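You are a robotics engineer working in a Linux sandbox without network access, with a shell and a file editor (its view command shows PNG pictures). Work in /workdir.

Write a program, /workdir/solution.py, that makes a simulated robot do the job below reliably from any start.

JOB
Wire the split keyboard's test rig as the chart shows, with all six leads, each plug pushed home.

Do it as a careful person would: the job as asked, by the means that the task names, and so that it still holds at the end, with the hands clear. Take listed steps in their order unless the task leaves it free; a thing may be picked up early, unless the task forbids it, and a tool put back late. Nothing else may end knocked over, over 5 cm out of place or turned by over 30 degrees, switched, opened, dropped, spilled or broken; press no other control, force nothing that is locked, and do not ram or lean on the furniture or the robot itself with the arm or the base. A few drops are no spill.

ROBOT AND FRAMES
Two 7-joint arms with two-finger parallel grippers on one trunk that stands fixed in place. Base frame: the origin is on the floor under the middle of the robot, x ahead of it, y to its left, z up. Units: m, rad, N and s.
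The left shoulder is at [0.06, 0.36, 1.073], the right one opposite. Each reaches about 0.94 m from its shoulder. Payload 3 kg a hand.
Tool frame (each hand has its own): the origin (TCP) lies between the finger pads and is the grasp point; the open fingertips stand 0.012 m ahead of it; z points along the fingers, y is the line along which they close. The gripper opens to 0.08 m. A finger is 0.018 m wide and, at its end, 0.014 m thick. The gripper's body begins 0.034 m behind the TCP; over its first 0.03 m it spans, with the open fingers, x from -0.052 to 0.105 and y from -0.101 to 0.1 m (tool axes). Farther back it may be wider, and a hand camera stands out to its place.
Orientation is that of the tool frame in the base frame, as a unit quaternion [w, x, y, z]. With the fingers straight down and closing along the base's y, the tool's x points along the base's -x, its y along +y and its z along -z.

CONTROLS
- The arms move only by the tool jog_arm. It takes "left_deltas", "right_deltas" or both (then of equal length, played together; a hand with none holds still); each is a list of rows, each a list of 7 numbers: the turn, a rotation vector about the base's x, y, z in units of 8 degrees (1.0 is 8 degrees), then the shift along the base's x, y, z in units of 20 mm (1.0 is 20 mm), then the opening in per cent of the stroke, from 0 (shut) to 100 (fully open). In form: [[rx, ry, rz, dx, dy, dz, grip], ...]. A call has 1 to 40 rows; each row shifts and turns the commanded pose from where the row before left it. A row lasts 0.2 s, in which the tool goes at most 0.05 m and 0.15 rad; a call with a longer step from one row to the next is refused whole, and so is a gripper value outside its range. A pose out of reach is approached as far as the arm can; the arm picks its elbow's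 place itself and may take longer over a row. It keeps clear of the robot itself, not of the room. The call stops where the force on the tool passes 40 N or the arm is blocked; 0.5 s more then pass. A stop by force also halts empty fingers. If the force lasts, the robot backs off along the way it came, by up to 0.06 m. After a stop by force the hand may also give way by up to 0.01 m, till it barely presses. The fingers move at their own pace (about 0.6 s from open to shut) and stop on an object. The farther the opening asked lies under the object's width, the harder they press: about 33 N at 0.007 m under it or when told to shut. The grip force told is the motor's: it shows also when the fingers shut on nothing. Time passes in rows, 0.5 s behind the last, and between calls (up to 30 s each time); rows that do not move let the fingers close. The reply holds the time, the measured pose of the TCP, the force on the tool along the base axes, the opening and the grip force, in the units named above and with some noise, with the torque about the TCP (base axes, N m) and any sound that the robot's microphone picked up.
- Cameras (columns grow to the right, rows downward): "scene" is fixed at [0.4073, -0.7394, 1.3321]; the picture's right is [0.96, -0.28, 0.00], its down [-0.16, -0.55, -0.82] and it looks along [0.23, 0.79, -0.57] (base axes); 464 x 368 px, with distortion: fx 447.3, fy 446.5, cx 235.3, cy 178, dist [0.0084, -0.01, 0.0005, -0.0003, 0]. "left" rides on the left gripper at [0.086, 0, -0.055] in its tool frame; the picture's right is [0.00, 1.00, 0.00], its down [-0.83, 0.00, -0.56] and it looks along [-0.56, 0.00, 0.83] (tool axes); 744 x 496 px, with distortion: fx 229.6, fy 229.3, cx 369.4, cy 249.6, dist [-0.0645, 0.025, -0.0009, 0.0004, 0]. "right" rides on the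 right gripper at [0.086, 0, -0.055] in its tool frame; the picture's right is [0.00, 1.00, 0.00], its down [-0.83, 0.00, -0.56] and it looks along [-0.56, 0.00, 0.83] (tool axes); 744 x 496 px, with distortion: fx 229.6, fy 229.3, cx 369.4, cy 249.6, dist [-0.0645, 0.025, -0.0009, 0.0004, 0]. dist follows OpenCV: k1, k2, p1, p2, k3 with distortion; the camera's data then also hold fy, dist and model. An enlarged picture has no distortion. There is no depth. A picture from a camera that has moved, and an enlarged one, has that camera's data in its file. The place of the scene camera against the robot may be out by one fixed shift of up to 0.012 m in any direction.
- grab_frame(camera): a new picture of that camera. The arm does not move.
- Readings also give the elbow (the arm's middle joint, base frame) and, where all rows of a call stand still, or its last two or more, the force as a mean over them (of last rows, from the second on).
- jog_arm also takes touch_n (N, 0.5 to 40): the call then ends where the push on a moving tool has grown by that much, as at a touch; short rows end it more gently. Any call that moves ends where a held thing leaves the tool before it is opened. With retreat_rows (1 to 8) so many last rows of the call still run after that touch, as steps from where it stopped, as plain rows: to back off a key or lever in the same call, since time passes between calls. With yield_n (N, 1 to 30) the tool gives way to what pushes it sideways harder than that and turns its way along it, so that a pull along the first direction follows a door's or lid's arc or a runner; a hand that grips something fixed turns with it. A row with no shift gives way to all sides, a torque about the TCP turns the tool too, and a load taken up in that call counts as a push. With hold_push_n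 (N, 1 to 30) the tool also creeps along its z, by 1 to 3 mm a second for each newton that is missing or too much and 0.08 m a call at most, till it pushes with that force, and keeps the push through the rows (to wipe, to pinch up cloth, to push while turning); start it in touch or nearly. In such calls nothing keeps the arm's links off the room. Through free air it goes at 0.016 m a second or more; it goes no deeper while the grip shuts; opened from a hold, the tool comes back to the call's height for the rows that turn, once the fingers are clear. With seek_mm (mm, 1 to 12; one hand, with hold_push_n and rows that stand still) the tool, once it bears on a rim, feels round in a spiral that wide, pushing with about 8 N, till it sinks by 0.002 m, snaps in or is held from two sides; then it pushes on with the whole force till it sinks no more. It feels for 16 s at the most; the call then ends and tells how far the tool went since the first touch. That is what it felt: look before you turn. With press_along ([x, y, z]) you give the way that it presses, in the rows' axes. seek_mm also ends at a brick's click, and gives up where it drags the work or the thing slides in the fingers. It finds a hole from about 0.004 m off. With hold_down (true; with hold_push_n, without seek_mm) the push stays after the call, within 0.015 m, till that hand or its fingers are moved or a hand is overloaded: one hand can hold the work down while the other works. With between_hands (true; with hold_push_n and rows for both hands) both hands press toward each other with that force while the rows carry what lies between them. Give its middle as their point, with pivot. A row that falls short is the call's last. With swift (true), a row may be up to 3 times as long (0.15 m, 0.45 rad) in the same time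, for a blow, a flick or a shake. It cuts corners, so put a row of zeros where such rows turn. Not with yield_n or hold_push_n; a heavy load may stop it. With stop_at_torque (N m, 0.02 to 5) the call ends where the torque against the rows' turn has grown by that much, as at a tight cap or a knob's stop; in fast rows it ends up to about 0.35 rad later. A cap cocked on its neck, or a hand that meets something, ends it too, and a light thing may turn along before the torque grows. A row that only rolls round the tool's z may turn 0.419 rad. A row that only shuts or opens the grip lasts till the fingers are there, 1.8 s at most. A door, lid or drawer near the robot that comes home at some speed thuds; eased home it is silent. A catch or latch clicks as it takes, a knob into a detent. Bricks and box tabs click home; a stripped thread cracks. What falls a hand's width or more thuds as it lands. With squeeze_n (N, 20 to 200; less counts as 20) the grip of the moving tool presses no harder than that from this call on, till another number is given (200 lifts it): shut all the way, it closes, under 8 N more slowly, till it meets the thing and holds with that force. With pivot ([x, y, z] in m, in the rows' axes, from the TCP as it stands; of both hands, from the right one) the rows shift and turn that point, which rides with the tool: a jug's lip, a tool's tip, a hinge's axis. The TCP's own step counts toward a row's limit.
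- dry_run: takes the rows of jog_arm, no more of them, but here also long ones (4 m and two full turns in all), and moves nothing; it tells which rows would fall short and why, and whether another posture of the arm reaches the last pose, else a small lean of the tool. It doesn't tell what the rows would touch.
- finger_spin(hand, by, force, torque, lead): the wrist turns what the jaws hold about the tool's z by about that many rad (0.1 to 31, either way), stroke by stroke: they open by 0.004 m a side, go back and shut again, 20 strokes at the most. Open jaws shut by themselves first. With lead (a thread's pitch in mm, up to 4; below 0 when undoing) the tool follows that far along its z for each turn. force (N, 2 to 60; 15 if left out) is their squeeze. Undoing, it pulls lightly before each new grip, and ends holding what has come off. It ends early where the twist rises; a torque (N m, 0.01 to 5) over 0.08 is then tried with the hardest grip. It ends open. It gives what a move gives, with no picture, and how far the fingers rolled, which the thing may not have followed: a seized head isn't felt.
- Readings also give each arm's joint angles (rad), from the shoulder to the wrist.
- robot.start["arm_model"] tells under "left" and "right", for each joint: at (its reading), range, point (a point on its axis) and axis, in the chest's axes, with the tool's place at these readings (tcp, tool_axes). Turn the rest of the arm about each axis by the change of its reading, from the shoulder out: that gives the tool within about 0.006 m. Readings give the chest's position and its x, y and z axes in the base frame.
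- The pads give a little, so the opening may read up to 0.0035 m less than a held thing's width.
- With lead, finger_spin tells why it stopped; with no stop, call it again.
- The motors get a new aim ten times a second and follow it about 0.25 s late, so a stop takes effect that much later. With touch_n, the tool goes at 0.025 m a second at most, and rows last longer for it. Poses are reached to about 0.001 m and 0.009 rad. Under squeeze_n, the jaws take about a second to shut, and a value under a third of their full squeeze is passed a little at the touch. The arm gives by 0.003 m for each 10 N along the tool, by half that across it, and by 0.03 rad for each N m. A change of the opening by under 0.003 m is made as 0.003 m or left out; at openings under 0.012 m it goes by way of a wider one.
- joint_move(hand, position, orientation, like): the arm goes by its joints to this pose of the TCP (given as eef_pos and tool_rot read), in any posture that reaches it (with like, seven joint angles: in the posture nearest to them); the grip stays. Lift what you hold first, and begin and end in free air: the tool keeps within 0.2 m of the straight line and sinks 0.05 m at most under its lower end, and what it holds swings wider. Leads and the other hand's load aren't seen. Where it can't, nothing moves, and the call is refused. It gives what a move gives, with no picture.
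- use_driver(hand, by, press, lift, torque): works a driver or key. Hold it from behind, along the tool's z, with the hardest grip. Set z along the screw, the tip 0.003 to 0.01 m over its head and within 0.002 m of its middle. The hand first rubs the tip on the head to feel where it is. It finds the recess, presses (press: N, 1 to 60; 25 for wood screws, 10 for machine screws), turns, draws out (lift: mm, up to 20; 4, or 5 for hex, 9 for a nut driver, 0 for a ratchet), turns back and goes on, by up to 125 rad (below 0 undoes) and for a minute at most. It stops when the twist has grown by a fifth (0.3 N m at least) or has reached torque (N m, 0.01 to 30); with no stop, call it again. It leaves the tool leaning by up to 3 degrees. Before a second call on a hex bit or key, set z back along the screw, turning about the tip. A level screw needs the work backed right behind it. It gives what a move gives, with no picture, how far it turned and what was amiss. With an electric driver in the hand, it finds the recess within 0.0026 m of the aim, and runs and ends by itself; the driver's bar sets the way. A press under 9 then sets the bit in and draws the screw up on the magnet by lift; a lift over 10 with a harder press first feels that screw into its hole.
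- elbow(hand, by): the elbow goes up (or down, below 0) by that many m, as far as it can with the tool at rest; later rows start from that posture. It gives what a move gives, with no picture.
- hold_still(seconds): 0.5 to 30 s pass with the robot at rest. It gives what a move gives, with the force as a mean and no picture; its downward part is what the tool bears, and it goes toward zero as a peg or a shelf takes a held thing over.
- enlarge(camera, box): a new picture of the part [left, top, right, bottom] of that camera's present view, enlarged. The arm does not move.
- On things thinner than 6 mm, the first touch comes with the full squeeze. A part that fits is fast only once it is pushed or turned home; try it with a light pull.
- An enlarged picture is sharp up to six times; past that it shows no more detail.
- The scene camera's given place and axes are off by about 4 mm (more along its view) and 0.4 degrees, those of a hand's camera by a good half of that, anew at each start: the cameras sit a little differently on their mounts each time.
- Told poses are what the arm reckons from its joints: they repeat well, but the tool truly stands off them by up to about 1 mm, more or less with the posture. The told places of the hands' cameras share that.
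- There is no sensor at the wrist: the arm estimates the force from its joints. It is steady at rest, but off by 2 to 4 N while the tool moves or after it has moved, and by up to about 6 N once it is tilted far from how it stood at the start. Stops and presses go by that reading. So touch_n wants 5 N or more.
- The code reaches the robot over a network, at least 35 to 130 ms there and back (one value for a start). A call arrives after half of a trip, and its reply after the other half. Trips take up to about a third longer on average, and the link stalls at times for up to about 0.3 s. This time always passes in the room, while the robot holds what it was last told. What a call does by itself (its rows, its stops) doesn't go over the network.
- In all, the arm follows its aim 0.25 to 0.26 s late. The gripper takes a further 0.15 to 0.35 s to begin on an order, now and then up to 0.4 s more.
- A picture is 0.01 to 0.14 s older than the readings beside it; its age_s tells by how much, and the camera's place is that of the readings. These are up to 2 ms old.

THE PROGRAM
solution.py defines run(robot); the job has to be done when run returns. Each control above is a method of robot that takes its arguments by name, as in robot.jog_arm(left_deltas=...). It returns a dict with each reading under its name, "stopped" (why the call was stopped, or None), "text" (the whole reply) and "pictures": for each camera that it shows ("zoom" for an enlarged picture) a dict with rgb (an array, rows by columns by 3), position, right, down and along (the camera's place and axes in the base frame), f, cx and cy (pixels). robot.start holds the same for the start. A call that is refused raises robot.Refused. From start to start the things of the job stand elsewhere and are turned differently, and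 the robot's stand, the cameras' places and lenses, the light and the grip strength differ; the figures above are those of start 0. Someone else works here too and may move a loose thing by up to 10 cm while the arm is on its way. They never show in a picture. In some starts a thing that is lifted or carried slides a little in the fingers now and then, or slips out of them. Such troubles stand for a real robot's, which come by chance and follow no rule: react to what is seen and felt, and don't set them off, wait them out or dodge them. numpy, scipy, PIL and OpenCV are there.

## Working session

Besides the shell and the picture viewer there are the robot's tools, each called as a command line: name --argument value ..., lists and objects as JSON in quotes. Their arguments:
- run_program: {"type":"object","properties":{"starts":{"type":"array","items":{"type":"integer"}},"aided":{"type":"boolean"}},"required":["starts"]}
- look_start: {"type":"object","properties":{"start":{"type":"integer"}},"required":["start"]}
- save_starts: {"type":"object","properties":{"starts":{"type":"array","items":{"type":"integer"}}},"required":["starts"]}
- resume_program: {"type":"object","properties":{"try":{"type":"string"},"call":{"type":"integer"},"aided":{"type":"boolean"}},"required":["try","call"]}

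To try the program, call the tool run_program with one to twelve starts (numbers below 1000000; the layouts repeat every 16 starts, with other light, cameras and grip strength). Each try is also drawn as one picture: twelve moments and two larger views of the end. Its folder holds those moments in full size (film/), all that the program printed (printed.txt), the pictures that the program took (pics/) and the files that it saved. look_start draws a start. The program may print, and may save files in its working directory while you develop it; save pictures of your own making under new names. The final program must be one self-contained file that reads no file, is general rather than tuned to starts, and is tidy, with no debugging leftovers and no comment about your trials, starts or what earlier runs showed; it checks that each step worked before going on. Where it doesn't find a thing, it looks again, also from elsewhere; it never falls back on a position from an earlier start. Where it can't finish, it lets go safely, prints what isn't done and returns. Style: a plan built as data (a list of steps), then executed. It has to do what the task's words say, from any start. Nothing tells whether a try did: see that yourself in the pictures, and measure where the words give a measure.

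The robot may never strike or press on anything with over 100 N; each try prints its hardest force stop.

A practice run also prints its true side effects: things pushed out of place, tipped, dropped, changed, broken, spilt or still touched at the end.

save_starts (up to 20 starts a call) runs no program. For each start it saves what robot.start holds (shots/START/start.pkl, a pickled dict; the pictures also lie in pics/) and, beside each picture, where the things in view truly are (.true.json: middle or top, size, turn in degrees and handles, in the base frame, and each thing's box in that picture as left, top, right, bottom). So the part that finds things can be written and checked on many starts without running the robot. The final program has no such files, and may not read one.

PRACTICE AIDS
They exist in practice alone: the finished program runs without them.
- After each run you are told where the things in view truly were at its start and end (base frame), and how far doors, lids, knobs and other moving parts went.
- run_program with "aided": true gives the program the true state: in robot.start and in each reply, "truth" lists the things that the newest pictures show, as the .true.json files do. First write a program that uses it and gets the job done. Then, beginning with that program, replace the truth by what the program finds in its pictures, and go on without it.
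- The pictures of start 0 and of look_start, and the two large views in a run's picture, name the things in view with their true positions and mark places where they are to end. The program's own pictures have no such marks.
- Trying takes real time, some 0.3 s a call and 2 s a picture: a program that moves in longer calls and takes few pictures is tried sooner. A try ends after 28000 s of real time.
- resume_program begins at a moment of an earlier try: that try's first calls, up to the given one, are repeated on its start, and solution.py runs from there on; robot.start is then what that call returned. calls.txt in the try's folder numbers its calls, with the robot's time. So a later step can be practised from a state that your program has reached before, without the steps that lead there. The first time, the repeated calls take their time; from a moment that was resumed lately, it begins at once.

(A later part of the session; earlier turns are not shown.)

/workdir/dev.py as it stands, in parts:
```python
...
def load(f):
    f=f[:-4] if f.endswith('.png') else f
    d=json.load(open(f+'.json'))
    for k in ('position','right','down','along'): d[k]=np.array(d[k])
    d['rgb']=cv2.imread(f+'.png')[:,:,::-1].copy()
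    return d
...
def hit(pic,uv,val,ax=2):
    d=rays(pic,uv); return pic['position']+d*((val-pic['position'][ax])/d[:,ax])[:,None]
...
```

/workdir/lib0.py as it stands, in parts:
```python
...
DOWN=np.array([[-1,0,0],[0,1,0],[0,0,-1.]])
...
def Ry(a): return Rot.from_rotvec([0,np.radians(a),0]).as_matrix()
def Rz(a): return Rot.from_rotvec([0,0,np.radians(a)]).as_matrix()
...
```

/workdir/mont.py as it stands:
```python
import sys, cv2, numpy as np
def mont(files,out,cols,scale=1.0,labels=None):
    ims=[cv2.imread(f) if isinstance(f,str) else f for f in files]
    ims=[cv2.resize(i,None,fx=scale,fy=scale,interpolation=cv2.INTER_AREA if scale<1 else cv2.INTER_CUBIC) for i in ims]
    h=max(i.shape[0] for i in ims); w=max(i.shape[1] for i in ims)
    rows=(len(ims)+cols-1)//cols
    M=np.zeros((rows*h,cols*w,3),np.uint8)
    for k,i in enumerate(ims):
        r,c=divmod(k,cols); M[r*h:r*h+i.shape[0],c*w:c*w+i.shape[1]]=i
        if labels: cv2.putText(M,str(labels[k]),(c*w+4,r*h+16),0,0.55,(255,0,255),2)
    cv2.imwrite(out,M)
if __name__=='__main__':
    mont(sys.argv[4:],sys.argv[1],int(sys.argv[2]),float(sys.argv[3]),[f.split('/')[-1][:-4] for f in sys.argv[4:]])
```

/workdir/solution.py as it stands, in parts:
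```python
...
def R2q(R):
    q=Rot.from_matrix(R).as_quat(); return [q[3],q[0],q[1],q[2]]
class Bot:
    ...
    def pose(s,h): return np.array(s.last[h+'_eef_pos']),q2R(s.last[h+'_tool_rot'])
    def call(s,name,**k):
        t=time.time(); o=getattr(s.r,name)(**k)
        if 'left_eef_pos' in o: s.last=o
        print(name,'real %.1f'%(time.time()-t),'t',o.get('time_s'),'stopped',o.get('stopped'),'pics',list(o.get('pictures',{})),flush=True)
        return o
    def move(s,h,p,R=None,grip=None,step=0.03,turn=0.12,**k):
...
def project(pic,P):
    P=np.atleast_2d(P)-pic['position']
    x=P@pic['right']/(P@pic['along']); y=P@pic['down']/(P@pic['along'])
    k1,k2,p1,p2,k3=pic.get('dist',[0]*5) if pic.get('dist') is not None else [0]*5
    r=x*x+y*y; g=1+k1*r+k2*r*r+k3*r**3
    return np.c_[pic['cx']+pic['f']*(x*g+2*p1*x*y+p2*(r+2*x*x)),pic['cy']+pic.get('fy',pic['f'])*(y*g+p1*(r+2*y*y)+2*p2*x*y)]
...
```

View /workdir/view/a.png

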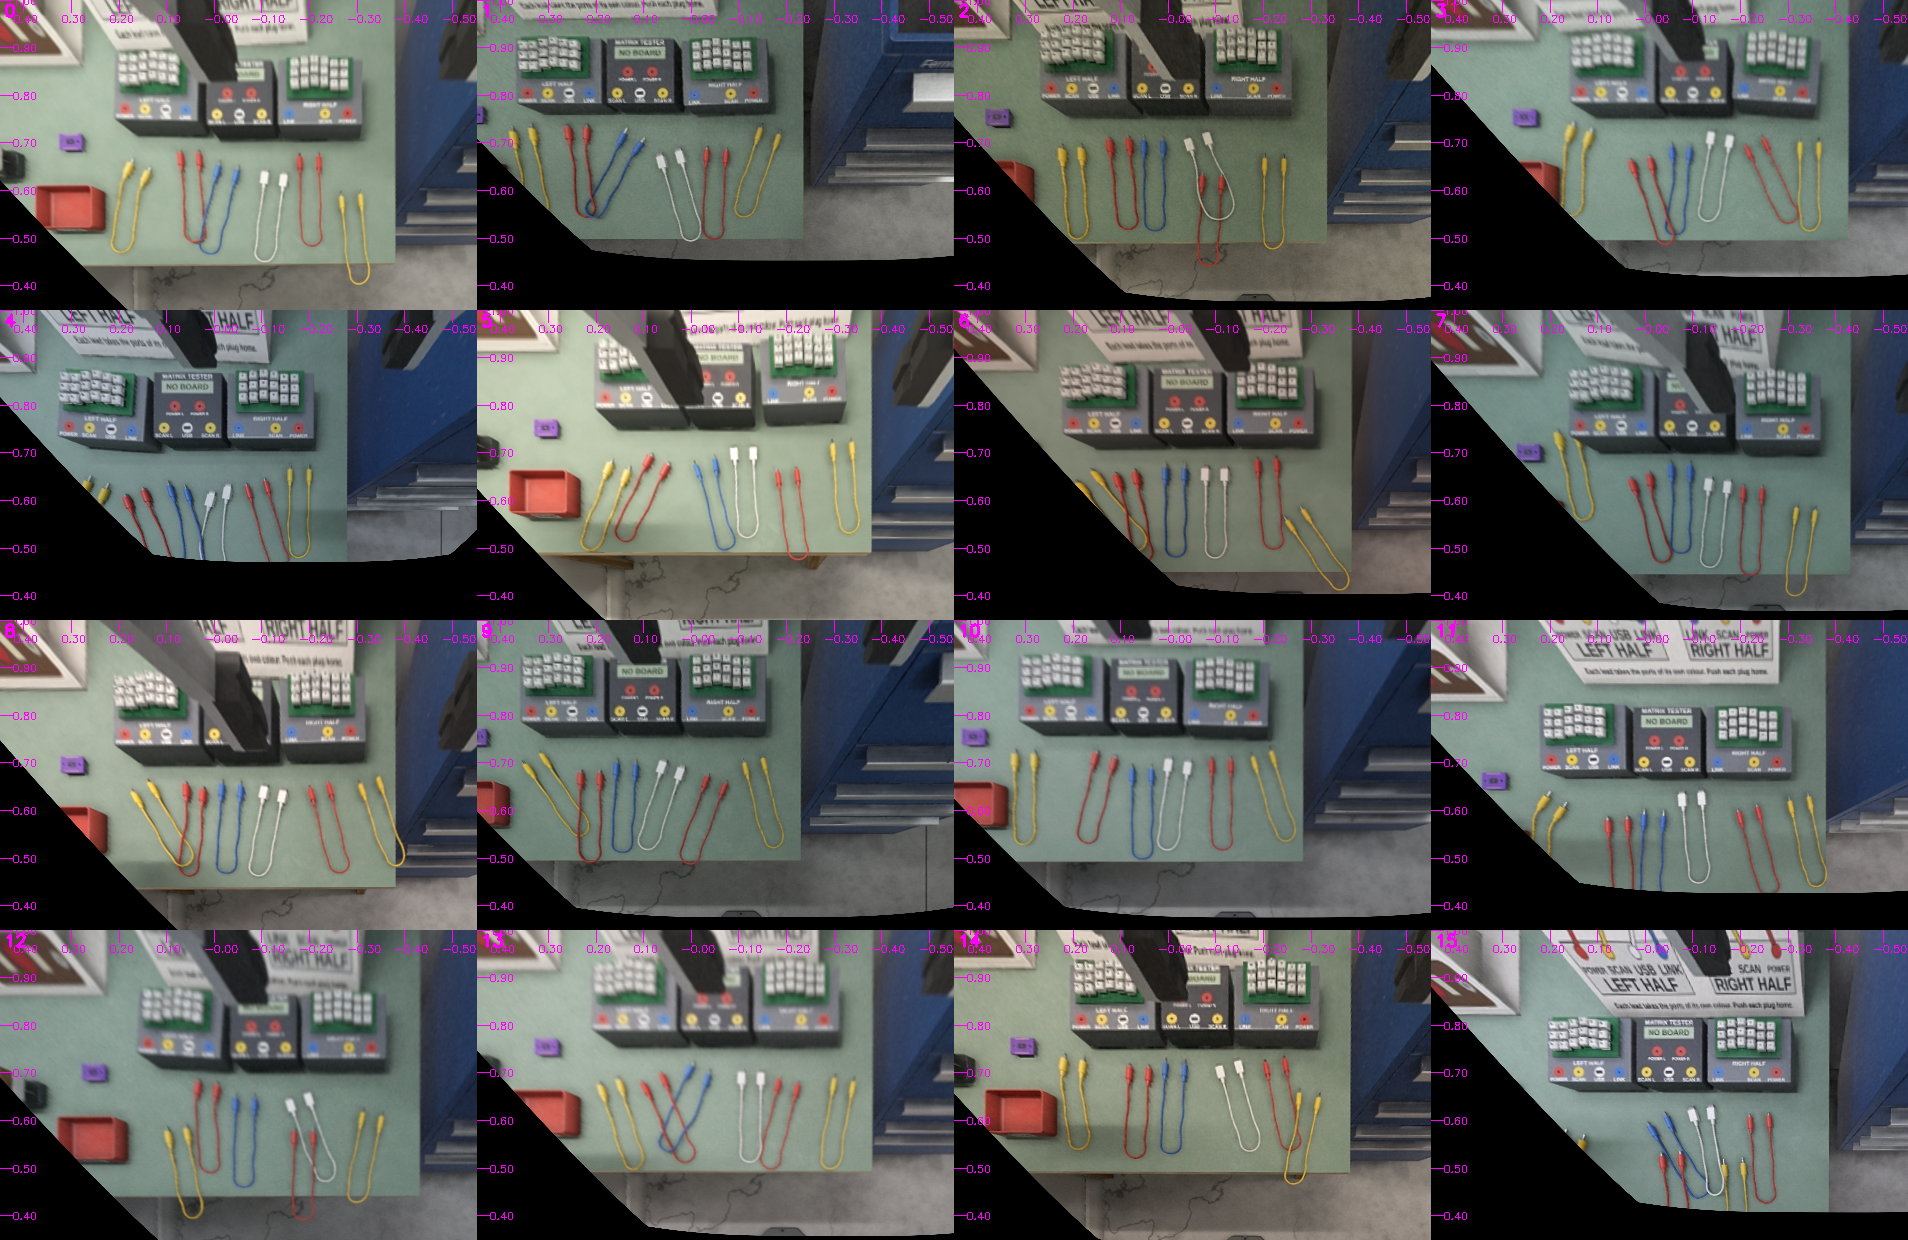

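```bash
cd /workdir; cat > kin.py <<'E'
import numpy as np, pickle
from lib0 import *
def rot(ax,a):
    x,y,z=ax; K=np.array([[0,-z,y],[z,0,-x],[-y,x,0]]); return np.eye(3)+np.sin(a)*K+(1-np.cos(a))*K@K
class Arm:
    def __init__(s,start,h):
        m=start['arm_model'][h]; s.at=np.array(m['at']); s.rng=np.array(m['range'])
        s.pt=np.array(m['point'])+start['chest position']; s.ax=np.array(m['axis']); s.ax/=np.linalg.norm(s.ax,axis=1)[:,None]
        s.tcp=np.array(m['tcp'])+start['chest position']; s.R=Rot.from_matrix(np.array(m['tool_axes']).T).as_matrix()
    def fk(s,q):
        R=np.eye(3); t=np.zeros(3); P=[];A=[]
        for i in range(7):
            P.append(R@s.pt[i]+t); A.append(R@s.ax[i])
            r=rot(s.ax[i],q[i]-s.at[i]); t=t+R@(s.pt[i]-r@s.pt[i]); R=R@r
        return R@s.tcp+t,R@s.R,np.array(P),np.array(A)
    def jac(s,q):
        p,R,P,A=s.fk(q); return p,R,np.r_[np.cross(A,p-P).T,A.T]
    def ik(s,p,R,q,n=60):
        q=np.array(q,float)
        for i in range(n):
            p0,R0,J=s.jac(q); e=np.r_[p-p0,Rot.from_matrix(R@R0.T).as_rotvec()]
            if np.linalg.norm(e)<1e-4: return q
            d=J.T@np.linalg.solve(J@J.T+1e-3*np.eye(6)*min(1,np.linalg.norm(e)*10),e); d*=min(1,0.4/np.abs(d).max())
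            q=np.clip(q+d,s.rng[:,0]+0.03,s.rng[:,1]-0.03)
        return None
if __name__=='__main__':
    np.set_printoptions(precision=2,suppress=True,linewidth=200)
    st=pickle.load(open('shots/0/start.pkl','rb'))
    rng=np.random.default_rng(0)
    for h in ('left','right'):
        a=Arm(st,h); print(h, a.fk(np.zeros(7))[2:], a.fk(np.zeros(7))[:2])
    for h,S in (('left',[0.75,0.17,0.80]),('left',[0.78,-0.03,0.8]),('right',[0.78,-0.08,0.8]),('right',[0.75,-0.27,0.8])):
        a=Arm(st,h); R=Ry(-60)@Rz(180)@DOWN
        sols=[]
        for k in range(80):
            q=a.ik(np.array(S),R,rng.uniform(a.rng[:,0],a.rng[:,1])*[.4,.6,.5,1,1,.5,1])
            if q is not None and abs(q[2])<1.0 and abs(q[0])<1.5: sols.append(q)
        print(h,S)
        for q in sorted(sols,key=lambda q:q[4])[::max(1,len(sols)//9)]:
            p,_,P,A=a.fk(q); print('  ',q,'wrist',P[5],'ax6',A[5],'elbow',P[3],'smin %.3f'%np.linalg.svd(a.jac(q)[2])[1][-1])
E
python3 kin.py
```

```text
left (array([[ 0.06,  0.36,  1.07],
       [ 0.06,  0.36,  1.07],
       [ 0.06,  0.36,  1.39],
       [ 0.14,  0.36,  1.39],
       [ 0.06,  0.36,  1.77],
       [ 0.06,  0.36,  1.77],
       [-0.03,  0.36,  1.88]]), array([[ 0.,  0., -1.],
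       [-0.,  1.,  0.],
       [-0.,  0., -1.],
       [-0.,  1.,  0.],
       [-0.,  0., -1.],
       [ 0.,  1., -0.],
       [-0.,  0., -1.]])) (array([-0.03,  0.36,  1.98]), array([[ 1., -0.,  0.],
       [ 0.,  1., -0.],
       [-0.,  0.,  1.]]))
right (array([[ 0.06, -0.36,  1.07],
       [ 0.06, -0.36,  1.07],
       [ 0.06, -0.36,  1.39],
       [ 0.14, -0.36,  1.39],
       [ 0.06, -0.36,  1.77],
       [ 0.06, -0.36,  1.77],
       [-0.03, -0.36,  1.88]]), array([[ 0.,  0.,  1.],
       [ 0.,  1.,  0.],
       [-0.,  0.,  1.],
       [ 0.,  1.,  0.],
       [-0.,  0.,  1.],
       [ 0.,  1.,  0.],
       [-0.,  0.,  1.]])) (array([-0.03, -0.36,  1.98]), array([[ 1.,  0., -0.],
       [-0.,  1.,  0.],
       [ 0., -0.,  1.]]))
left [0.75, 0.17, 0.8]
   [ 0.94  1.02 -0.72  1.62 -2.83  0.23  0.46] wrist [0.61 0.13 0.97] ax6 [-0.22 -0.9  -0.38] elbow [0.28 0.15 1.19] smin 0.148
   [ 0.88  0.97 -0.65  1.63 -2.77  0.25  0.33] wrist [0.61 0.14 0.98] ax6 [-0.16 -0.95 -0.28] elbow [0.29 0.16 1.2 ] smin 0.148
   [ 0.75  0.9  -0.51  1.66 -2.69  0.3   0.11] wrist [0.61 0.16 0.98] ax6 [-0.06 -0.99 -0.1 ] elbow [0.3  0.19 1.21] smin 0.148
   [ 0.62  0.85 -0.37  1.68 -2.64  0.35 -0.05] wrist [0.61 0.17 0.98] ax6 [ 0.03 -1.    0.04] elbow [0.31 0.22 1.23] smin 0.150
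   [-0.41  0.99  0.76  1.81 -2.63  0.74 -0.92] wrist [0.6  0.24 0.95] ax6 [ 0.4  -0.6   0.69] elbow [0.36 0.43 1.2 ] smin 0.175
   [-0.3   0.92  0.63  1.8  -2.6   0.68 -0.82] wrist [0.6  0.23 0.96] ax6 [ 0.36 -0.69  0.63] elbow [0.35 0.4  1.21] smin 0.172
   [-0.25  0.89  0.57  1.79 -2.6   0.66 -0.77] wrist [0.6  0.23 0.96] ax6 [ 0.35 -0.72  0.6 ] elbow [0.35 0.39 1.22] smin 0.171
   [ 0.3   0.79 -0.02  1.72 -2.58  0.46 -0.35] wrist [0.61 0.2  0.98] ax6 [ 0.17 -0.94  0.3 ] elbow [0.33 0.28 1.24] smin 0.157
   [ 0.12  0.79  0.17  1.75 -2.58  0.52 -0.49] wrist [0.61 0.21 0.97] ax6 [ 0.23 -0.88  0.41] elbow [0.34 0.31 1.24] smin 0.162
left [0.78, -0.03, 0.8]
   [-0.01  1.26  0.8   1.34 -2.36  0.85 -1.19] wrist [0.62 0.05 0.93] ax6 [ 0.46 -0.37  0.8 ] elbow [0.38 0.3  1.12] smin 0.128
   [ 0.06  1.2   0.69  1.33 -2.3   0.79 -1.14] wrist [0.62 0.05 0.94] ax6 [ 0.45 -0.42  0.79] elbow [0.37 0.29 1.13] smin 0.127
   [ 0.12  1.16  0.6   1.32 -2.24  0.75 -1.09] wrist [0.62 0.05 0.94] ax6 [ 0.44 -0.46  0.77] elbow [0.37 0.28 1.14] smin 0.125
   [ 0.22  1.11  0.44  1.3  -2.15  0.67 -1.03] wrist [0.62 0.05 0.94] ax6 [ 0.43 -0.51  0.74] elbow [0.36 0.26 1.15] smin 0.122
   [ 0.33  1.08  0.28  1.29 -2.07  0.6  -0.98] wrist [0.63 0.04 0.95] ax6 [ 0.42 -0.55  0.72] elbow [0.35 0.24 1.15] smin 0.118
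   [ 0.56  1.07 -0.07  1.26 -1.88  0.44 -0.89] wrist [0.63 0.04 0.95] ax6 [ 0.39 -0.63  0.67] elbow [0.33 0.2  1.15] smin 0.105
   [ 0.91  1.19 -0.64  1.24 -1.47  0.15 -0.84] wrist [0.63 0.04 0.95] ax6 [ 0.37 -0.67  0.64] elbow [0.29 0.14 1.13] smin 0.077
   [ 1.    1.26 -0.81  1.26 -1.28  0.06 -0.89] wrist [0.63 0.04 0.95] ax6 [ 0.39 -0.63  0.67] elbow [0.28 0.12 1.12] smin 0.073
   [ 1.19  1.45 -0.98  1.42  0.02 -0.12 -1.89] wrist [0.59 0.05 0.88] ax6 [0.47 0.32 0.82] elbow [0.24 0.09 1.07] smin 0.133
   [ 1.24  1.56 -0.98  1.32  0.87 -0.05 -2.64] wrist [0.56 0.01 0.84] ax6 [0.24 0.88 0.42] elbow [0.23 0.08 1.03] smin 0.094
right [0.78, -0.08, 0.8]
   [-0.31  1.2   0.88  1.59 -2.53  0.83 -1.14] wrist [ 0.62 -0.16  0.94] ax6 [-0.45 -0.42 -0.79] elbow [ 0.38 -0.39  1.14] smin 0.156
   [-0.24  1.13  0.78  1.58 -2.49  0.78 -1.07] wrist [ 0.62 -0.16  0.94] ax6 [-0.44 -0.48 -0.76] elbow [ 0.38 -0.38  1.15] smin 0.154
   [-0.07  1.03  0.57  1.55 -2.41  0.68 -0.94] wrist [ 0.63 -0.15  0.95] ax6 [-0.4  -0.59 -0.7 ] elbow [ 0.37 -0.34  1.18] smin 0.149
   [-0.04  1.01  0.53  1.55 -2.4   0.66 -0.91] wrist [ 0.63 -0.15  0.95] ax6 [-0.4  -0.61 -0.69] elbow [ 0.37 -0.33  1.18] smin 0.148
   [ 0.12  0.95  0.33  1.52 -2.34  0.57 -0.8 ] wrist [ 0.63 -0.14  0.96] ax6 [-0.36 -0.69 -0.62] elbow [ 0.36 -0.3   1.19] smin 0.142
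   [ 0.92  1.16 -0.76  1.33 -2.27  0.06 -0.02] wrist [ 0.64 -0.08  0.98] ax6 [-0.01 -1.   -0.02] elbow [ 0.29 -0.14  1.15] smin 0.076
   [ 0.6   0.96 -0.28  1.44 -2.23  0.3  -0.47] wrist [ 0.64 -0.12  0.97] ax6 [-0.22 -0.89 -0.39] elbow [ 0.32 -0.21  1.19] smin 0.110
   [ 0.67  0.99 -0.38  1.43 -2.22  0.26 -0.4 ] wrist [ 0.64 -0.11  0.97] ax6 [-0.2  -0.92 -0.34] elbow [ 0.32 -0.2   1.18] smin 0.103
   [ 0.9   1.22 -0.5   1.55  0.73 -0.44 -3.03] wrist [ 0.56 -0.09  0.83] ax6 [-0.05  0.99 -0.09] elbow [ 0.29 -0.13  1.11] smin 0.104
   [ 1.1   1.43 -0.92  1.16  2.83 -0.09  1.5 ] wrist [0.6  0.01 0.91] ax6 [ 0.5  -0.07  0.86] elbow [ 0.26 -0.1   1.07] smin 0.089
   [ 1.1   1.43 -0.92  1.16  2.83 -0.09  1.5 ] wrist [0.6  0.01 0.91] ax6 [ 0.5  -0.07  0.86] elbow [ 0.26 -0.1   1.07] smin 0.089
   [ 1.1   1.43 -0.92  1.16  2.83 -0.09  1.5 ] wrist [0.6  0.01 0.91] ax6 [ 0.5  -0.07  0.86] elbow [ 0.26 -0.1   1.07] smin 0.089
   [ 1.1   1.43 -0.92  1.16  2.83 -0.09  1.5 ] wrist [0.6  0.01 0.91] ax6 [ 0.5  -0.07  0.86] elbow [ 0.26 -0.1   1.07] smin 0.089
right [0.75, -0.27, 0.8]
   [-0.13  0.77  0.27  1.82 -2.83  0.51 -0.4 ] wrist [ 0.61 -0.3   0.97] ax6 [-0.2  -0.92 -0.34] elbow [ 0.34 -0.37  1.25] smin 0.171
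   [-0.18  0.78  0.33  1.82 -2.82  0.52 -0.45] wrist [ 0.61 -0.31  0.97] ax6 [-0.22 -0.9  -0.38] elbow [ 0.34 -0.39  1.24] smin 0.171
   [-0.19  0.78  0.33  1.82 -2.82  0.52 -0.45] wrist [ 0.61 -0.31  0.97] ax6 [-0.22 -0.9  -0.38] elbow [ 0.34 -0.39  1.24] smin 0.171
   [-0.3   0.81  0.44  1.83 -2.81  0.54 -0.56] wrist [ 0.61 -0.32  0.97] ax6 [-0.26 -0.85 -0.46] elbow [ 0.34 -0.41  1.24] smin 0.171
   [-0.3   0.81  0.45  1.83 -2.81  0.55 -0.56] wrist [ 0.61 -0.32  0.97] ax6 [-0.26 -0.85 -0.46] elbow [ 0.34 -0.41  1.24] smin 0.171
   [-0.33  0.82  0.48  1.83 -2.81  0.55 -0.58] wrist [ 0.61 -0.32  0.97] ax6 [-0.28 -0.83 -0.48] elbow [ 0.34 -0.42  1.24] smin 0.172
   [-0.46  0.87  0.6   1.85 -2.8   0.59 -0.71] wrist [ 0.6  -0.33  0.96] ax6 [-0.32 -0.76 -0.56] elbow [ 0.34 -0.44  1.22] smin 0.173
   [-0.75  1.1   0.91  1.88 -2.79  0.69 -1.05] wrist [ 0.59 -0.35  0.94] ax6 [-0.43 -0.5  -0.75] elbow [ 0.33 -0.52  1.17] smin 0.180
   [-0.73  1.08  0.89  1.88 -2.79  0.68 -1.03] wrist [ 0.59 -0.35  0.94] ax6 [-0.43 -0.52 -0.74] elbow [ 0.33 -0.52  1.18] smin 0.179
   [-0.69  1.04  0.85  1.87 -2.79  0.66 -0.97] wrist [ 0.6  -0.34  0.95] ax6 [-0.41 -0.56 -0.72] elbow [ 0.33 -0.5   1.19] smin 0.178
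   [-0.68  1.03  0.84  1.87 -2.79  0.66 -0.96] wrist [ 0.6  -0.34  0.95] ax6 [-0.41 -0.58 -0.71] elbow [ 0.33 -0.5   1.19] smin 0.177
   [-0.57  0.94  0.72  1.86 -2.79  0.62 -0.83] wrist [ 0.6  -0.33  0.96] ax6 [-0.37 -0.68 -0.64] elbow [ 0.33 -0.47  1.21] smin 0.175
   [-0.58  0.94  0.73  1.86 -2.79  0.62 -0.83] wrist [ 0.6  -0.34  0.95] ax6 [-0.37 -0.67 -0.64] elbow [ 0.33 -0.47  1.21] smin 0.175
   [-0.59  0.96  0.75  1.86 -2.79  0.63 -0.85] wrist [ 0.6  -0.34  0.95] ax6 [-0.38 -0.66 -0.65] elbow [ 0.33 -0.48  1.21] smin 0.175
```

```bash
cd /workdir; python3 -c "
from dev import *
np.set_printoptions(precision=4,suppress=True)
P='runs/002_start0/pics/'
def show(f,z,pts):
    p=load(P+f); print(f)
    for n,uv in pts.items(): print('  ',n,hit(p,uv,z)[0])
show('006_zoom',0.746,dict(r0l=(1094-744,75),r0r=(1133-744,75),r1l=(1090-744,168),r1r=(1147-744,168),b0l=(1075-744,174),b0r=(1169-744,174),b1l=(1087-744,361),b1r=(1169-744,358),pinl=(1114-744,385),pinr=(1148-744,385),tip=(1131-744,422),cl=(1097-744,30),cr=(1125-744,30)))
show('007_zoom',0.7455,dict(r0l=(378,30),r0r=(420,40),b0l=(346,127),b0r=(432,146),b1l=(331,334),b1r=(411,352),pinl=(356,400),pinr=(377,400),tip=(363,446)))
show('010_zoom',0.7445,dict(r0l=(1122-744,20),r0r=(1171-744,27)))
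show('010_zoom',0.748,dict(b0l=(1059-744,123),b0r=(1206-744,148),b1l=(1038-744,378),b1r=(1171-744,400)))
show('010_zoom',0.7455,dict(tl=(1049-744,453),tr=(1145-744,466)))
"
```

```text
006_zoom
   r0l [0.6514 0.0441 0.746 ]
   r0r [0.6514 0.0492 0.746 ]
   r1l [0.6624 0.043  0.746 ]
   r1r [0.6624 0.0507 0.746 ]
   b0l [0.6632 0.0409 0.746 ]
   b0r [0.6632 0.0537 0.746 ]
   b1l [0.688  0.0412 0.746 ]
   b1r [0.6876 0.0532 0.746 ]
   pinl [0.6915 0.045  0.746 ]
   pinr [0.6915 0.05   0.746 ]
   tip [0.6969 0.0473 0.746 ]
   cl [0.6464 0.0448 0.746 ]
   cr [0.6464 0.0484 0.746 ]
007_zoom
   r0l [0.6272 0.0118 0.7455]
   r0r [0.6282 0.0169 0.7455]
   b0l [0.6373 0.006  0.7455]
   b0r [0.6393 0.0167 0.7455]
   b1l [ 0.6613 -0.0005  0.7455]
   b1r [0.6636 0.0102 0.7455]
   pinl [0.6698 0.0014 0.7455]
   pinr [0.6698 0.0044 0.7455]
   tip [0.676  0.0013 0.7455]
010_zoom
   r0l [ 0.6104 -0.0958  0.7445]
   r0r [ 0.611  -0.0907  0.7445]
010_zoom
   b0l [ 0.6194 -0.1026  0.748 ]
   b0r [ 0.6217 -0.0869  0.748 ]
   b1l [ 0.645  -0.1062  0.748 ]
   b1r [ 0.6474 -0.0905  0.748 ]
010_zoom
   tl [ 0.6541 -0.1055  0.7455]
   tr [ 0.6557 -0.0937  0.7455]
```

```bash
cd /workdir; cat > lib1.py <<'E'
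def rot(ax,a):
    x,y,z=ax; K=np.array([[0,-z,y],[z,0,-x],[-y,x,0]]); return np.eye(3)+np.sin(a)*K+(1-np.cos(a))*K@K
class Arm:
    def __init__(s,start,h):
        m=start['arm_model'][h]; s.at=np.array(m['at']); s.rng=np.array(m['range'])
        s.pt=np.array(m['point'])+start['chest position']; s.ax=np.array(m['axis']); s.ax/=np.linalg.norm(s.ax,axis=1)[:,None]
        s.tcp=np.array(m['tcp'])+start['chest position']; s.R=Rot.from_matrix(np.array(m['tool_axes']).T).as_matrix()
    def fk(s,q):
        R=np.eye(3); t=np.zeros(3); P=[];A=[]
        for i in range(7):
            P.append(R@s.pt[i]+t); A.append(R@s.ax[i])
            r=rot(s.ax[i],q[i]-s.at[i]); t=t+R@(s.pt[i]-r@s.pt[i]); R=R@r
        return R@s.tcp+t,R@s.R,np.array(P),np.array(A)
    def jac(s,q):
        p,R,P,A=s.fk(q); return p,R,np.r_[np.cross(A,p-P).T,A.T]
    def ik(s,p,R,q,n=60):
        q=np.array(q,float)
        for i in range(n):
            p0,R0,J=s.jac(q); e=np.r_[p-p0,Rot.from_matrix(R@R0.T).as_rotvec()]
            if np.linalg.norm(e)<1e-4: return q
            d=J.T@np.linalg.solve(J@J.T+1e-3*np.eye(6)*min(1,np.linalg.norm(e)*10),e); d*=min(1,0.4/np.abs(d).max())
            q=np.clip(q+d,s.rng[:,0]+0.03,s.rng[:,1]-0.03)
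        return None
def att(az,tilt,roll): return Rz(az)@Ry(-tilt)@Rz(roll)@DOWN
E
cat lib0.py lib1.py > base.py
cat > t1.py <<'E'
from base import *
np.set_printoptions(precision=2,suppress=True,linewidth=200)
st=pickle.load(open('shots/0/start.pkl','rb'))
a=Arm(st,'left')
q=a.at.copy()
for p in ([0.675,0.088,0.755],[0.675,0.088,0.86]):
    q=a.ik(np.array(p),att(3,30,0),q); print(q, a.fk(q)[2][5])
q0=q
q1=a.ik(np.array([0.7541,0.1698,0.86]),att(10,60,-180),[.3,.79,0,1.72,-2.58,.46,-.35]); print(q1)
for t in np.linspace(0,1,9):
    p,R,P,A=a.fk(q0+(q1-q0)*t); print(p.round(3),'z',R[:,2],'x',R[:,0],'plug',R@[-.866,0,.5], P[5])
E
python3 t1.py
```

```text
[ 0.77  0.86 -0.42  1.92 -0.57 -0.04  1.18] [0.54 0.16 0.92]
[ 0.7   0.58 -0.33  2.02 -0.59  0.13  1.08] [0.53 0.16 1.02]
[ 0.39  0.67 -0.11  1.78 -2.18  0.46 -0.59]
[0.68 0.09 0.86] z [ 0.5   0.03 -0.87] x [-0.86 -0.05 -0.5 ] plug [ 1.    0.05 -0.  ] [0.53 0.16 1.02]
[0.68 0.09 0.85] z [ 0.51  0.07 -0.86] x [-0.82  0.34 -0.46] plug [ 0.97 -0.26 -0.03] [0.54 0.16 1.02]
[0.68 0.1  0.85] z [ 0.54  0.11 -0.84] x [-0.66  0.66 -0.34] plug [ 0.84 -0.52 -0.12] [0.55 0.16 1.02]
[0.69 0.11 0.84] z [ 0.58  0.14 -0.8 ] x [-0.43  0.89 -0.15] plug [ 0.66 -0.7  -0.28] [0.56 0.17 1.02]
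[0.69 0.12 0.84] z [ 0.62  0.17 -0.76] x [-0.16  0.98  0.1 ] plug [ 0.45 -0.76 -0.46] [0.57 0.17 1.02]
[0.71 0.14 0.84] z [ 0.68  0.19 -0.71] x [0.11 0.93 0.35] plug [ 0.24 -0.71 -0.66] [0.58 0.18 1.02]
[0.72 0.15 0.85] z [ 0.74  0.19 -0.65] x [0.32 0.74 0.59] plug [ 0.09 -0.54 -0.84] [0.59 0.18 1.02]
[0.74 0.16 0.85] z [ 0.8   0.18 -0.58] x [0.46 0.44 0.77] plug [ 0.   -0.29 -0.96] [0.6  0.19 1.03]
[0.75 0.17 0.86] z [ 0.85  0.15 -0.5 ] x [0.49 0.09 0.87] plug [ 0.  0. -1.] [0.61 0.19 1.03]
```

```bash
cd /workdir; cat base.py > solution.py; cat >> solution.py <<'E'
def run(robot):
    b=Bot(robot); arm=Arm(robot.start,'left')
    def look():
        b.call('grab_frame',camera='right'); b.call('enlarge',camera='scene',box=[130,60,400,274])
    def jm(h,p,R,like):
        o=b.call('joint_move',hand=h,position=[float(v) for v in p],orientation=[float(v) for v in R2q(R)],like=[float(v) for v in like])
        print('  jm',np.round(like,2),o[h+'_joint angles'],o[h+'_eef_pos'],o['text'].split('\n')[-1])
    b.move('right',[0.70,-0.16,0.93],att(90,25,0))
    az=3; d=Rz(az)@[1,0,0]
    G=np.array([0.675,0.088,0])+d*(0.023-0.009-0.016)
    b.move('left',G+[0,0,0.80],att(az,30,0),grip=32)
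    o=b.call('grab_frame',camera='left')
    b.move('left',G+[0,0,0.762])
    o=b.move('left',G+[0,0,0.745],step=0.002,touch_n=6); print(o['text'])
    z=b.pose('left')[0][2]
    o=b.move('left',G+[0,0,z+0.003]); b.call('hold_still',seconds=0.5); print(b.last['text'])
    o=b.move('left',G+[0,0,z+0.002]); 
    b.call('enlarge',camera='left',box=[290,240,450,400])
    o=b.call('jog_arm',left_deltas=[[0,0,0,0,0,0,0]]*2); b.grip['left']=0; print(o['text'])
    look()
    b.move('left',G+[0,0,0.85])
    look(); b.call('enlarge',camera='left',box=[290,240,450,400])
    q0=np.array(b.last['left_joint angles'])
    S=np.array([0.7541,0.1698,0.78]); R=att(10,60,-180)
    up=Rz(10)@[-1,0,0]
    T=S+up*0.0092+[0,0,0.025]
    q1=arm.ik(T+[0,0,0.04],R,[.3,.79,0,1.72,-2.58,.46,-.35])
    for t in (0.33,0.66,1):
        q=q0+(q1-q0)*t; p,Rr=arm.fk(q)[:2]; jm('left',p,Rr,q); look()
    b.move('left',T+[0,0,0.005],R); look(); b.call('grab_frame',camera='left'); b.call('enlarge',camera='left',box=[290,240,450,400])
    u,v=project(b.call('grab_frame',camera='right')['pictures']['right'],S+[0,0,0.01])[0]; box=[int(u-62),int(v-41),int(u+62),int(v+41)]
    b.call('enlarge',camera='right',box=box)
    o=b.move('left',T+[0,0,-0.012],R,step=0.001,touch_n=8); print(o['text'])
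    b.call('enlarge',camera='right',box=box)
    o=b.call('jog_arm',left_deltas=[[0,0,0,0,0,0,0]]*3,hold_push_n=20,seek_mm=5,press_along=[0,0,-1]); print(o['text'])
    b.call('enlarge',camera='right',box=box)
    o=b.call('jog_arm',left_deltas=[[0,0,0,0,0,0,28]]*2); b.grip['left']=28; print(o['text'])
    b.call('enlarge',camera='right',box=box)
    p=b.pose('left')[0]
    b.move('left',p-R[:,2]*0.08); look()
E
```

```text
(no output)
```

run_program --starts '[0]'

```text
start 0: the program ran to its end; ended at 31 s after 41 calls; force stops 0; side effects: none; picture: runs/004_start0/film.png
truly, at the start (base frame, m): yellow scan lead middle [0.548, 0.215, 0.743]; yellow plug middle [0.659, 0.203, 0.745], turned -116.0 degrees; yellow plug middle [0.64, 0.165, 0.745], turned -116.0 degrees; red power lead middle [0.57, 0.063, 0.744]; red plug middle [0.675, 0.088, 0.746], turned -87.0 degrees; red plug middle [0.674, 0.047, 0.746], turned -89.0 degrees; blue link lead middle [0.543, 0.015, 0.743]; blue plug middle [0.652, 0.008, 0.745], turned -105.0 degrees; blue plug middle [0.641, -0.033, 0.745], turned -105.0 degrees; white usb lead middle [0.527, -0.102, 0.742]; white plug middle [0.633, -0.096, 0.744], turned -98.0 degrees; white plug middle [0.627, -0.138, 0.744], turned -98.0 degrees; red power lead middle [0.561, -0.196, 0.743]; red plug middle [0.665, -0.174, 0.746], turned -89.0 degrees; red plug middle [0.666, -0.216, 0.746], turned -89.0 degrees; yellow scan lead middle [0.476, -0.297, 0.742]
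truly, at the end (base frame, m): yellow scan lead middle [0.548, 0.215, 0.743]; yellow plug middle [0.659, 0.203, 0.745], turned -116.0 degrees; yellow plug middle [0.64, 0.165, 0.745], turned -116.0 degrees; red power lead middle [0.661, 0.156, 0.787]; red plug middle [0.755, 0.17, 0.793], turned 90.0 degrees; red plug middle [0.674, 0.039, 0.746], turned -120.0 degrees; blue link lead middle [0.564, 0.054, 0.743]; blue plug middle [0.655, 0.032, 0.747], turned -154.0 degrees; blue plug middle [0.641, -0.033, 0.745], turned -109.0 degrees; white usb lead middle [0.527, -0.102, 0.742]; white plug middle [0.633, -0.096, 0.744], turned -98.0 degrees; white plug middle [0.627, -0.138, 0.744], turned -98.0 degrees; red power lead middle [0.561, -0.196, 0.743]; red plug middle [0.665, -0.174, 0.746], turned -89.0 degrees; red plug middle [0.666, -0.216, 0.746], turned -89.0 degrees; yellow scan lead middle [0.476, -0.297, 0.742]
nd bears again, or is held from two sides; the commanded pose is now the measured one pics []
time_s: 28.6
left_eef_pos: [0.744, 0.1673, 0.7946]
left_tool_rot: [-0.047, 0.849, 0.073, 0.521]
left_wrist_force: [1.9, -2.9, 4.8]
left_mean force: [0.29, -1.57, 13.3]
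left_ft_torque: [0.22, 0.47, 0.4]
left_finger_gap: 0.0106
left_grasp_force: 33.2
left_joint angles: [0.398, 0.794, -0.079, 1.77, -2.321, 0.602, -0.422]
left_elbow: [0.3228, 0.2562, 1.2359]
right_eef_pos: [0.6999, -0.1599, 0.9303]
right_tool_rot: [0.151, -0.69, 0.692, 0.153]
right_wrist_force: [-1.1, -0.5, 1.5]
right_mean force: [-1.2, -0.69, 1.33]
right_ft_torque: [-0.14, -0.23, 0.02]
right_finger_gap: 0.08
right_grasp_force: 0.1
right_joint angles: [0.089, 0.497, 0.154, 1.794, 0.489, 0.82, -1.677]
right_elbow: [0.2809, -0.3279, 1.3121]
left joints allow a turn about the tool's z of: [4.712, -3.316]
the left tool went since the first touch: [-0.0006, -0.0004, -0.0074]
chest position: [0.0, -0.0, 1.0731]
chest axes: [[1.0, 0.0, -0.0001], [0.0, 1.0, 0.0], [0.0001, 0.0, 1.0]]
heard: snap
stopped in row 3 (left hand): it sank and bears again, or is held from two sides; the commanded pose is now the measured one
enlarge real 1.8 t None stopped None pics ['zoom']
jog_arm real 5.0 t 29.9 stopped None pics []
time_s: 29.9
left_eef_pos: [0.744, 0.1674, 0.7946]
left_tool_rot: [-0.047, 0.849, 0.073, 0.521]
left_wrist_force: [1.5, -2.0, 5.4]
left_mean force: [1.28, -2.12, 5.41]
left_ft_torque: [0.26, 0.52, 0.4]
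left_finger_gap: 0.0227
left_grasp_force: 0.1
left_joint angles: [0.398, 0.794, -0.079, 1.768, -2.321, 0.602, -0.422]
left_elbow: [0.3228, 0.2562, 1.2359]
right_eef_pos: [0.6999, -0.1598, 0.9303]
right_tool_rot: [0.151, -0.69, 0.692, 0.153]
right_wrist_force: [-1.3, -0.6, 1.7]
right_mean force: [-1.21, -0.56, 1.64]
right_ft_torque: [-0.14, -0.24, 0.01]
right_finger_gap: 0.08
right_grasp_force: 0.0
right_joint angles: [0.089, 0.499, 0.154, 1.792, 0.489, 0.82, -1.677]
right_elbow: [0.2809, -0.3279, 1.3121]
left joints allow a turn about the tool's z of: [4.712, -3.316]
chest position: [-0.0001, -0.0, 1.0731]
chest axes: [[1.0, 0.0, 0.0], [0.0, 1.0, 0.0], [0.0, 0.0, 1.0]]
enlarge real 2.0 t None stopped None pics ['zoom']
jog_arm real 4.5 t 31.1 stopped None pics []
  at [0.676  0.1561 0.8343] err [ 0.2  0.7 -0.3] 0.16 F [4.5, -2.2, 4.6] gap 0.0227 q [0.464, 0.579, -0.072, 2.044, -2.295, 0.677, -0.401]
grab_frame real 1.7 t None stopped None pics ['right']
enlarge real 1.0 t None stopped None pics ['zoom']
```

```bash
cd /workdir; grep -v '^right\|^chest\|elbow\|^enlarge\|^grab\|allow a turn\|tool_rot' runs/004_start0/printed.txt | cut -c1-260; P=runs/004_start0/pics; python3 mont.py view/a.png 3 0.85 $(ls $P/*.png | grep -v 000_ | head -12); python3 mont.py view/b.png 3 0.85 $(ls $P/*.png | grep -v 000_ | tail -n +13)
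```

```text
jog_arm real 2.3 t 3.4 stopped None pics []
  at [ 0.6998 -0.1596  0.9308] err [-0.2  0.4  0.8] 0.3 F [-2.4, -2.8, 1.6] gap 0.08 q [0.089, 0.497, 0.152, 1.792, 0.489, 0.822, -1.677]
jog_arm real 1.6 t 5.7 stopped None pics []
  at [0.6724 0.0875 0.8007] err [-0.6 -0.4  0.7] 0.21 F [0.9, -0.8, 2.5] gap 0.0259 q [0.742, 0.731, -0.382, 1.972, -0.606, 0.03, 1.162]
jog_arm real 0.8 t 6.8 stopped None pics []
  at [0.6732 0.0887 0.7616] err [ 0.2  0.8 -0.4] 0.25 F [0.8, -1.9, 3.7] gap 0.0259 q [0.77, 0.841, -0.417, 1.927, -0.59, -0.03, 1.197]
jog_arm real 1.2 t 8.5 stopped stopped in row 6 (left hand): the force on the tool changed by as much as was asked; the commanded pose now lies on the row's line, as far along as the tool got pics []
  at [0.6731 0.0881 0.7554] err [ 0.1  0.2 10.4] 0.16 F [0.3, -0.8, 3.9] gap 0.0259 q [0.773, 0.859, -0.421, 1.92, -0.585, -0.037, 1.201]
time_s: 8.5
left_eef_pos: [0.6731, 0.0881, 0.7554]
left_wrist_force: [0.3, -0.8, 3.9]
left_ft_torque: [0.24, 0.2, 0.08]
left_finger_gap: 0.0259
left_grasp_force: 0.1
left_joint angles: [0.773, 0.859, -0.421, 1.92, -0.585, -0.037, 1.201]
stopped in row 6 (left hand): the force on the tool changed by as much as was asked; the commanded pose now lies on the row's line, as far along as the tool got
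jog_arm real 0.6 t 9.2 stopped None pics []
  at [0.6728 0.0881 0.7581] err [-0.2  0.2 -0.3] 0.16 F [-0.3, 0.3, 2.8] gap 0.0259 q [0.773, 0.85, -0.419, 1.923, -0.586, -0.033, 1.199]
hold_still real 0.8 t 10.3 stopped None pics []
time_s: 10.3
left_eef_pos: [0.6729, 0.0881, 0.7581]
left_wrist_force: [-0.2, 0.3, 2.8]
left_mean force: [-0.22, 0.25, 2.77]
left_ft_torque: [0.0, 0.15, -0.05]
left_finger_gap: 0.0259
left_grasp_force: 0.0
left_joint angles: [0.771, 0.85, -0.419, 1.923, -0.586, -0.033, 1.199]
jog_arm real 0.6 t 11.0 stopped None pics []
  at [0.6728 0.0873 0.7569] err [-0.2 -0.6 -0.5] 0.0 F [0.0, -0.2, 2.9] gap 0.0259 q [0.775, 0.853, -0.421, 1.922, -0.585, -0.033, 1.201]
jog_arm real 1.3 t 12.4 stopped None pics []
time_s: 12.4
left_eef_pos: [0.6728, 0.0872, 0.7569]
left_wrist_force: [0.2, -0.2, 3.4]
left_mean force: [0.19, -0.22, 3.19]
left_ft_torque: [0.0, 0.14, 0.09]
left_finger_gap: 0.0106
left_grasp_force: 33.0
left_joint angles: [0.775, 0.853, -0.421, 1.922, -0.585, -0.033, 1.201]
jog_arm real 2.8 t 13.9 stopped None pics []
  at [0.6738 0.0883 0.85  ] err [0.8 0.4 0. ] 0.11 F [0.1, -0.2, 1.5] gap 0.0106 q [0.719, 0.606, -0.349, 2.014, -0.579, 0.112, 1.091]
joint_move real 4.6 t 15.9 stopped None pics []
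  jm [ 0.61  0.63 -0.27  1.94 -1.12  0.24  0.55] [0.621, 0.632, -0.278, 1.944, -1.122, 0.23, 0.562] [0.6764, 0.1086, 0.8304] chest axes: [[1.0, 0.0, 0.0], [0.0, 1.0, 0.0], [0.0, 0.0, 1.0]]
joint_move real 4.7 t 17.9 stopped None pics []
  jm [ 0.5   0.66 -0.19  1.87 -1.66  0.36  0.01] [0.501, 0.658, -0.18, 1.873, -1.653, 0.363, 0.005] [0.7008, 0.1407, 0.8274] chest axes: [[1.0, 0.0, 0.0], [0.0, 1.0, 0.0], [0.0, 0.0, 1.0]]
joint_move real 5.3 t 19.9 stopped None pics []
  jm [ 0.39  0.69 -0.1   1.8  -2.21  0.49 -0.55] [0.389, 0.684, -0.096, 1.799, -2.222, 0.49, -0.538] [0.7451, 0.1678, 0.845] chest axes: [[1.0, 0.0, 0.0], [0.0, 1.0, 0.0], [0.0, 0.0, 1.0]]
jog_arm real 2.3 t 20.9 stopped None pics []
  at [0.7455 0.1685 0.8099] err [ 0.5  0.3 -0.1] 0.21 F [1.3, -1.3, 3.8] gap 0.0106 q [0.386, 0.761, -0.087, 1.763, -2.253, 0.52, -0.501]
jog_arm real 7.2 t 24.1 stopped stopped in row 11 (left hand): the force on the tool changed by as much as was asked; the commanded pose now lies on the row's line, as far along as the tool got pics []
  at [0.7446 0.1678 0.8043] err [-0.4 -0.4 11.3] 0.33 F [0.6, -1.1, 4.2] gap 0.0106 q [0.386, 0.773, -0.084, 1.758, -2.257, 0.524, -0.494]
time_s: 24.1
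left_eef_pos: [0.7446, 0.1678, 0.8043]
left_wrist_force: [0.6, -1.1, 4.2]
left_ft_torque: [0.09, 0.46, 0.18]
left_finger_gap: 0.0106
left_grasp_force: 33.4
left_joint angles: [0.386, 0.773, -0.084, 1.758, -2.257, 0.524, -0.494]
stopped in row 11 (left hand): the force on the tool changed by as much as was asked; the commanded pose now lies on the row's line, as far along as the tool got
jog_arm real 14.9 t 28.6 stopped stopped in row 3 (left hand): it sank and bears again, or is held from two sides; the commanded pose is now the measured one pics []
time_s: 28.6
left_eef_pos: [0.744, 0.1673, 0.7946]
left_wrist_force: [1.9, -2.9, 4.8]
left_mean force: [0.29, -1.57, 13.3]
left_ft_torque: [0.22, 0.47, 0.4]
left_finger_gap: 0.0106
left_grasp_force: 33.2
left_joint angles: [0.398, 0.794, -0.079, 1.77, -2.321, 0.602, -0.422]
the left tool went since the first touch: [-0.0006, -0.0004, -0.0074]
heard: snap
stopped in row 3 (left hand): it sank and bears again, or is held from two sides; the commanded pose is now the measured one
jog_arm real 5.0 t 29.9 stopped None pics []
time_s: 29.9
left_eef_pos: [0.744, 0.1674, 0.7946]
left_wrist_force: [1.5, -2.0, 5.4]
left_mean force: [1.28, -2.12, 5.41]
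left_ft_torque: [0.26, 0.52, 0.4]
left_finger_gap: 0.0227
left_grasp_force: 0.1
left_joint angles: [0.398, 0.794, -0.079, 1.768, -2.321, 0.602, -0.422]
jog_arm real 4.5 t 31.1 stopped None pics []
  at [0.676  0.1561 0.8343] err [ 0.2  0.7 -0.3] 0.16 F [4.5, -2.2, 4.6] gap 0.0227 q [0.464, 0.579, -0.072, 2.044, -2.295, 0.677, -0.401]
```

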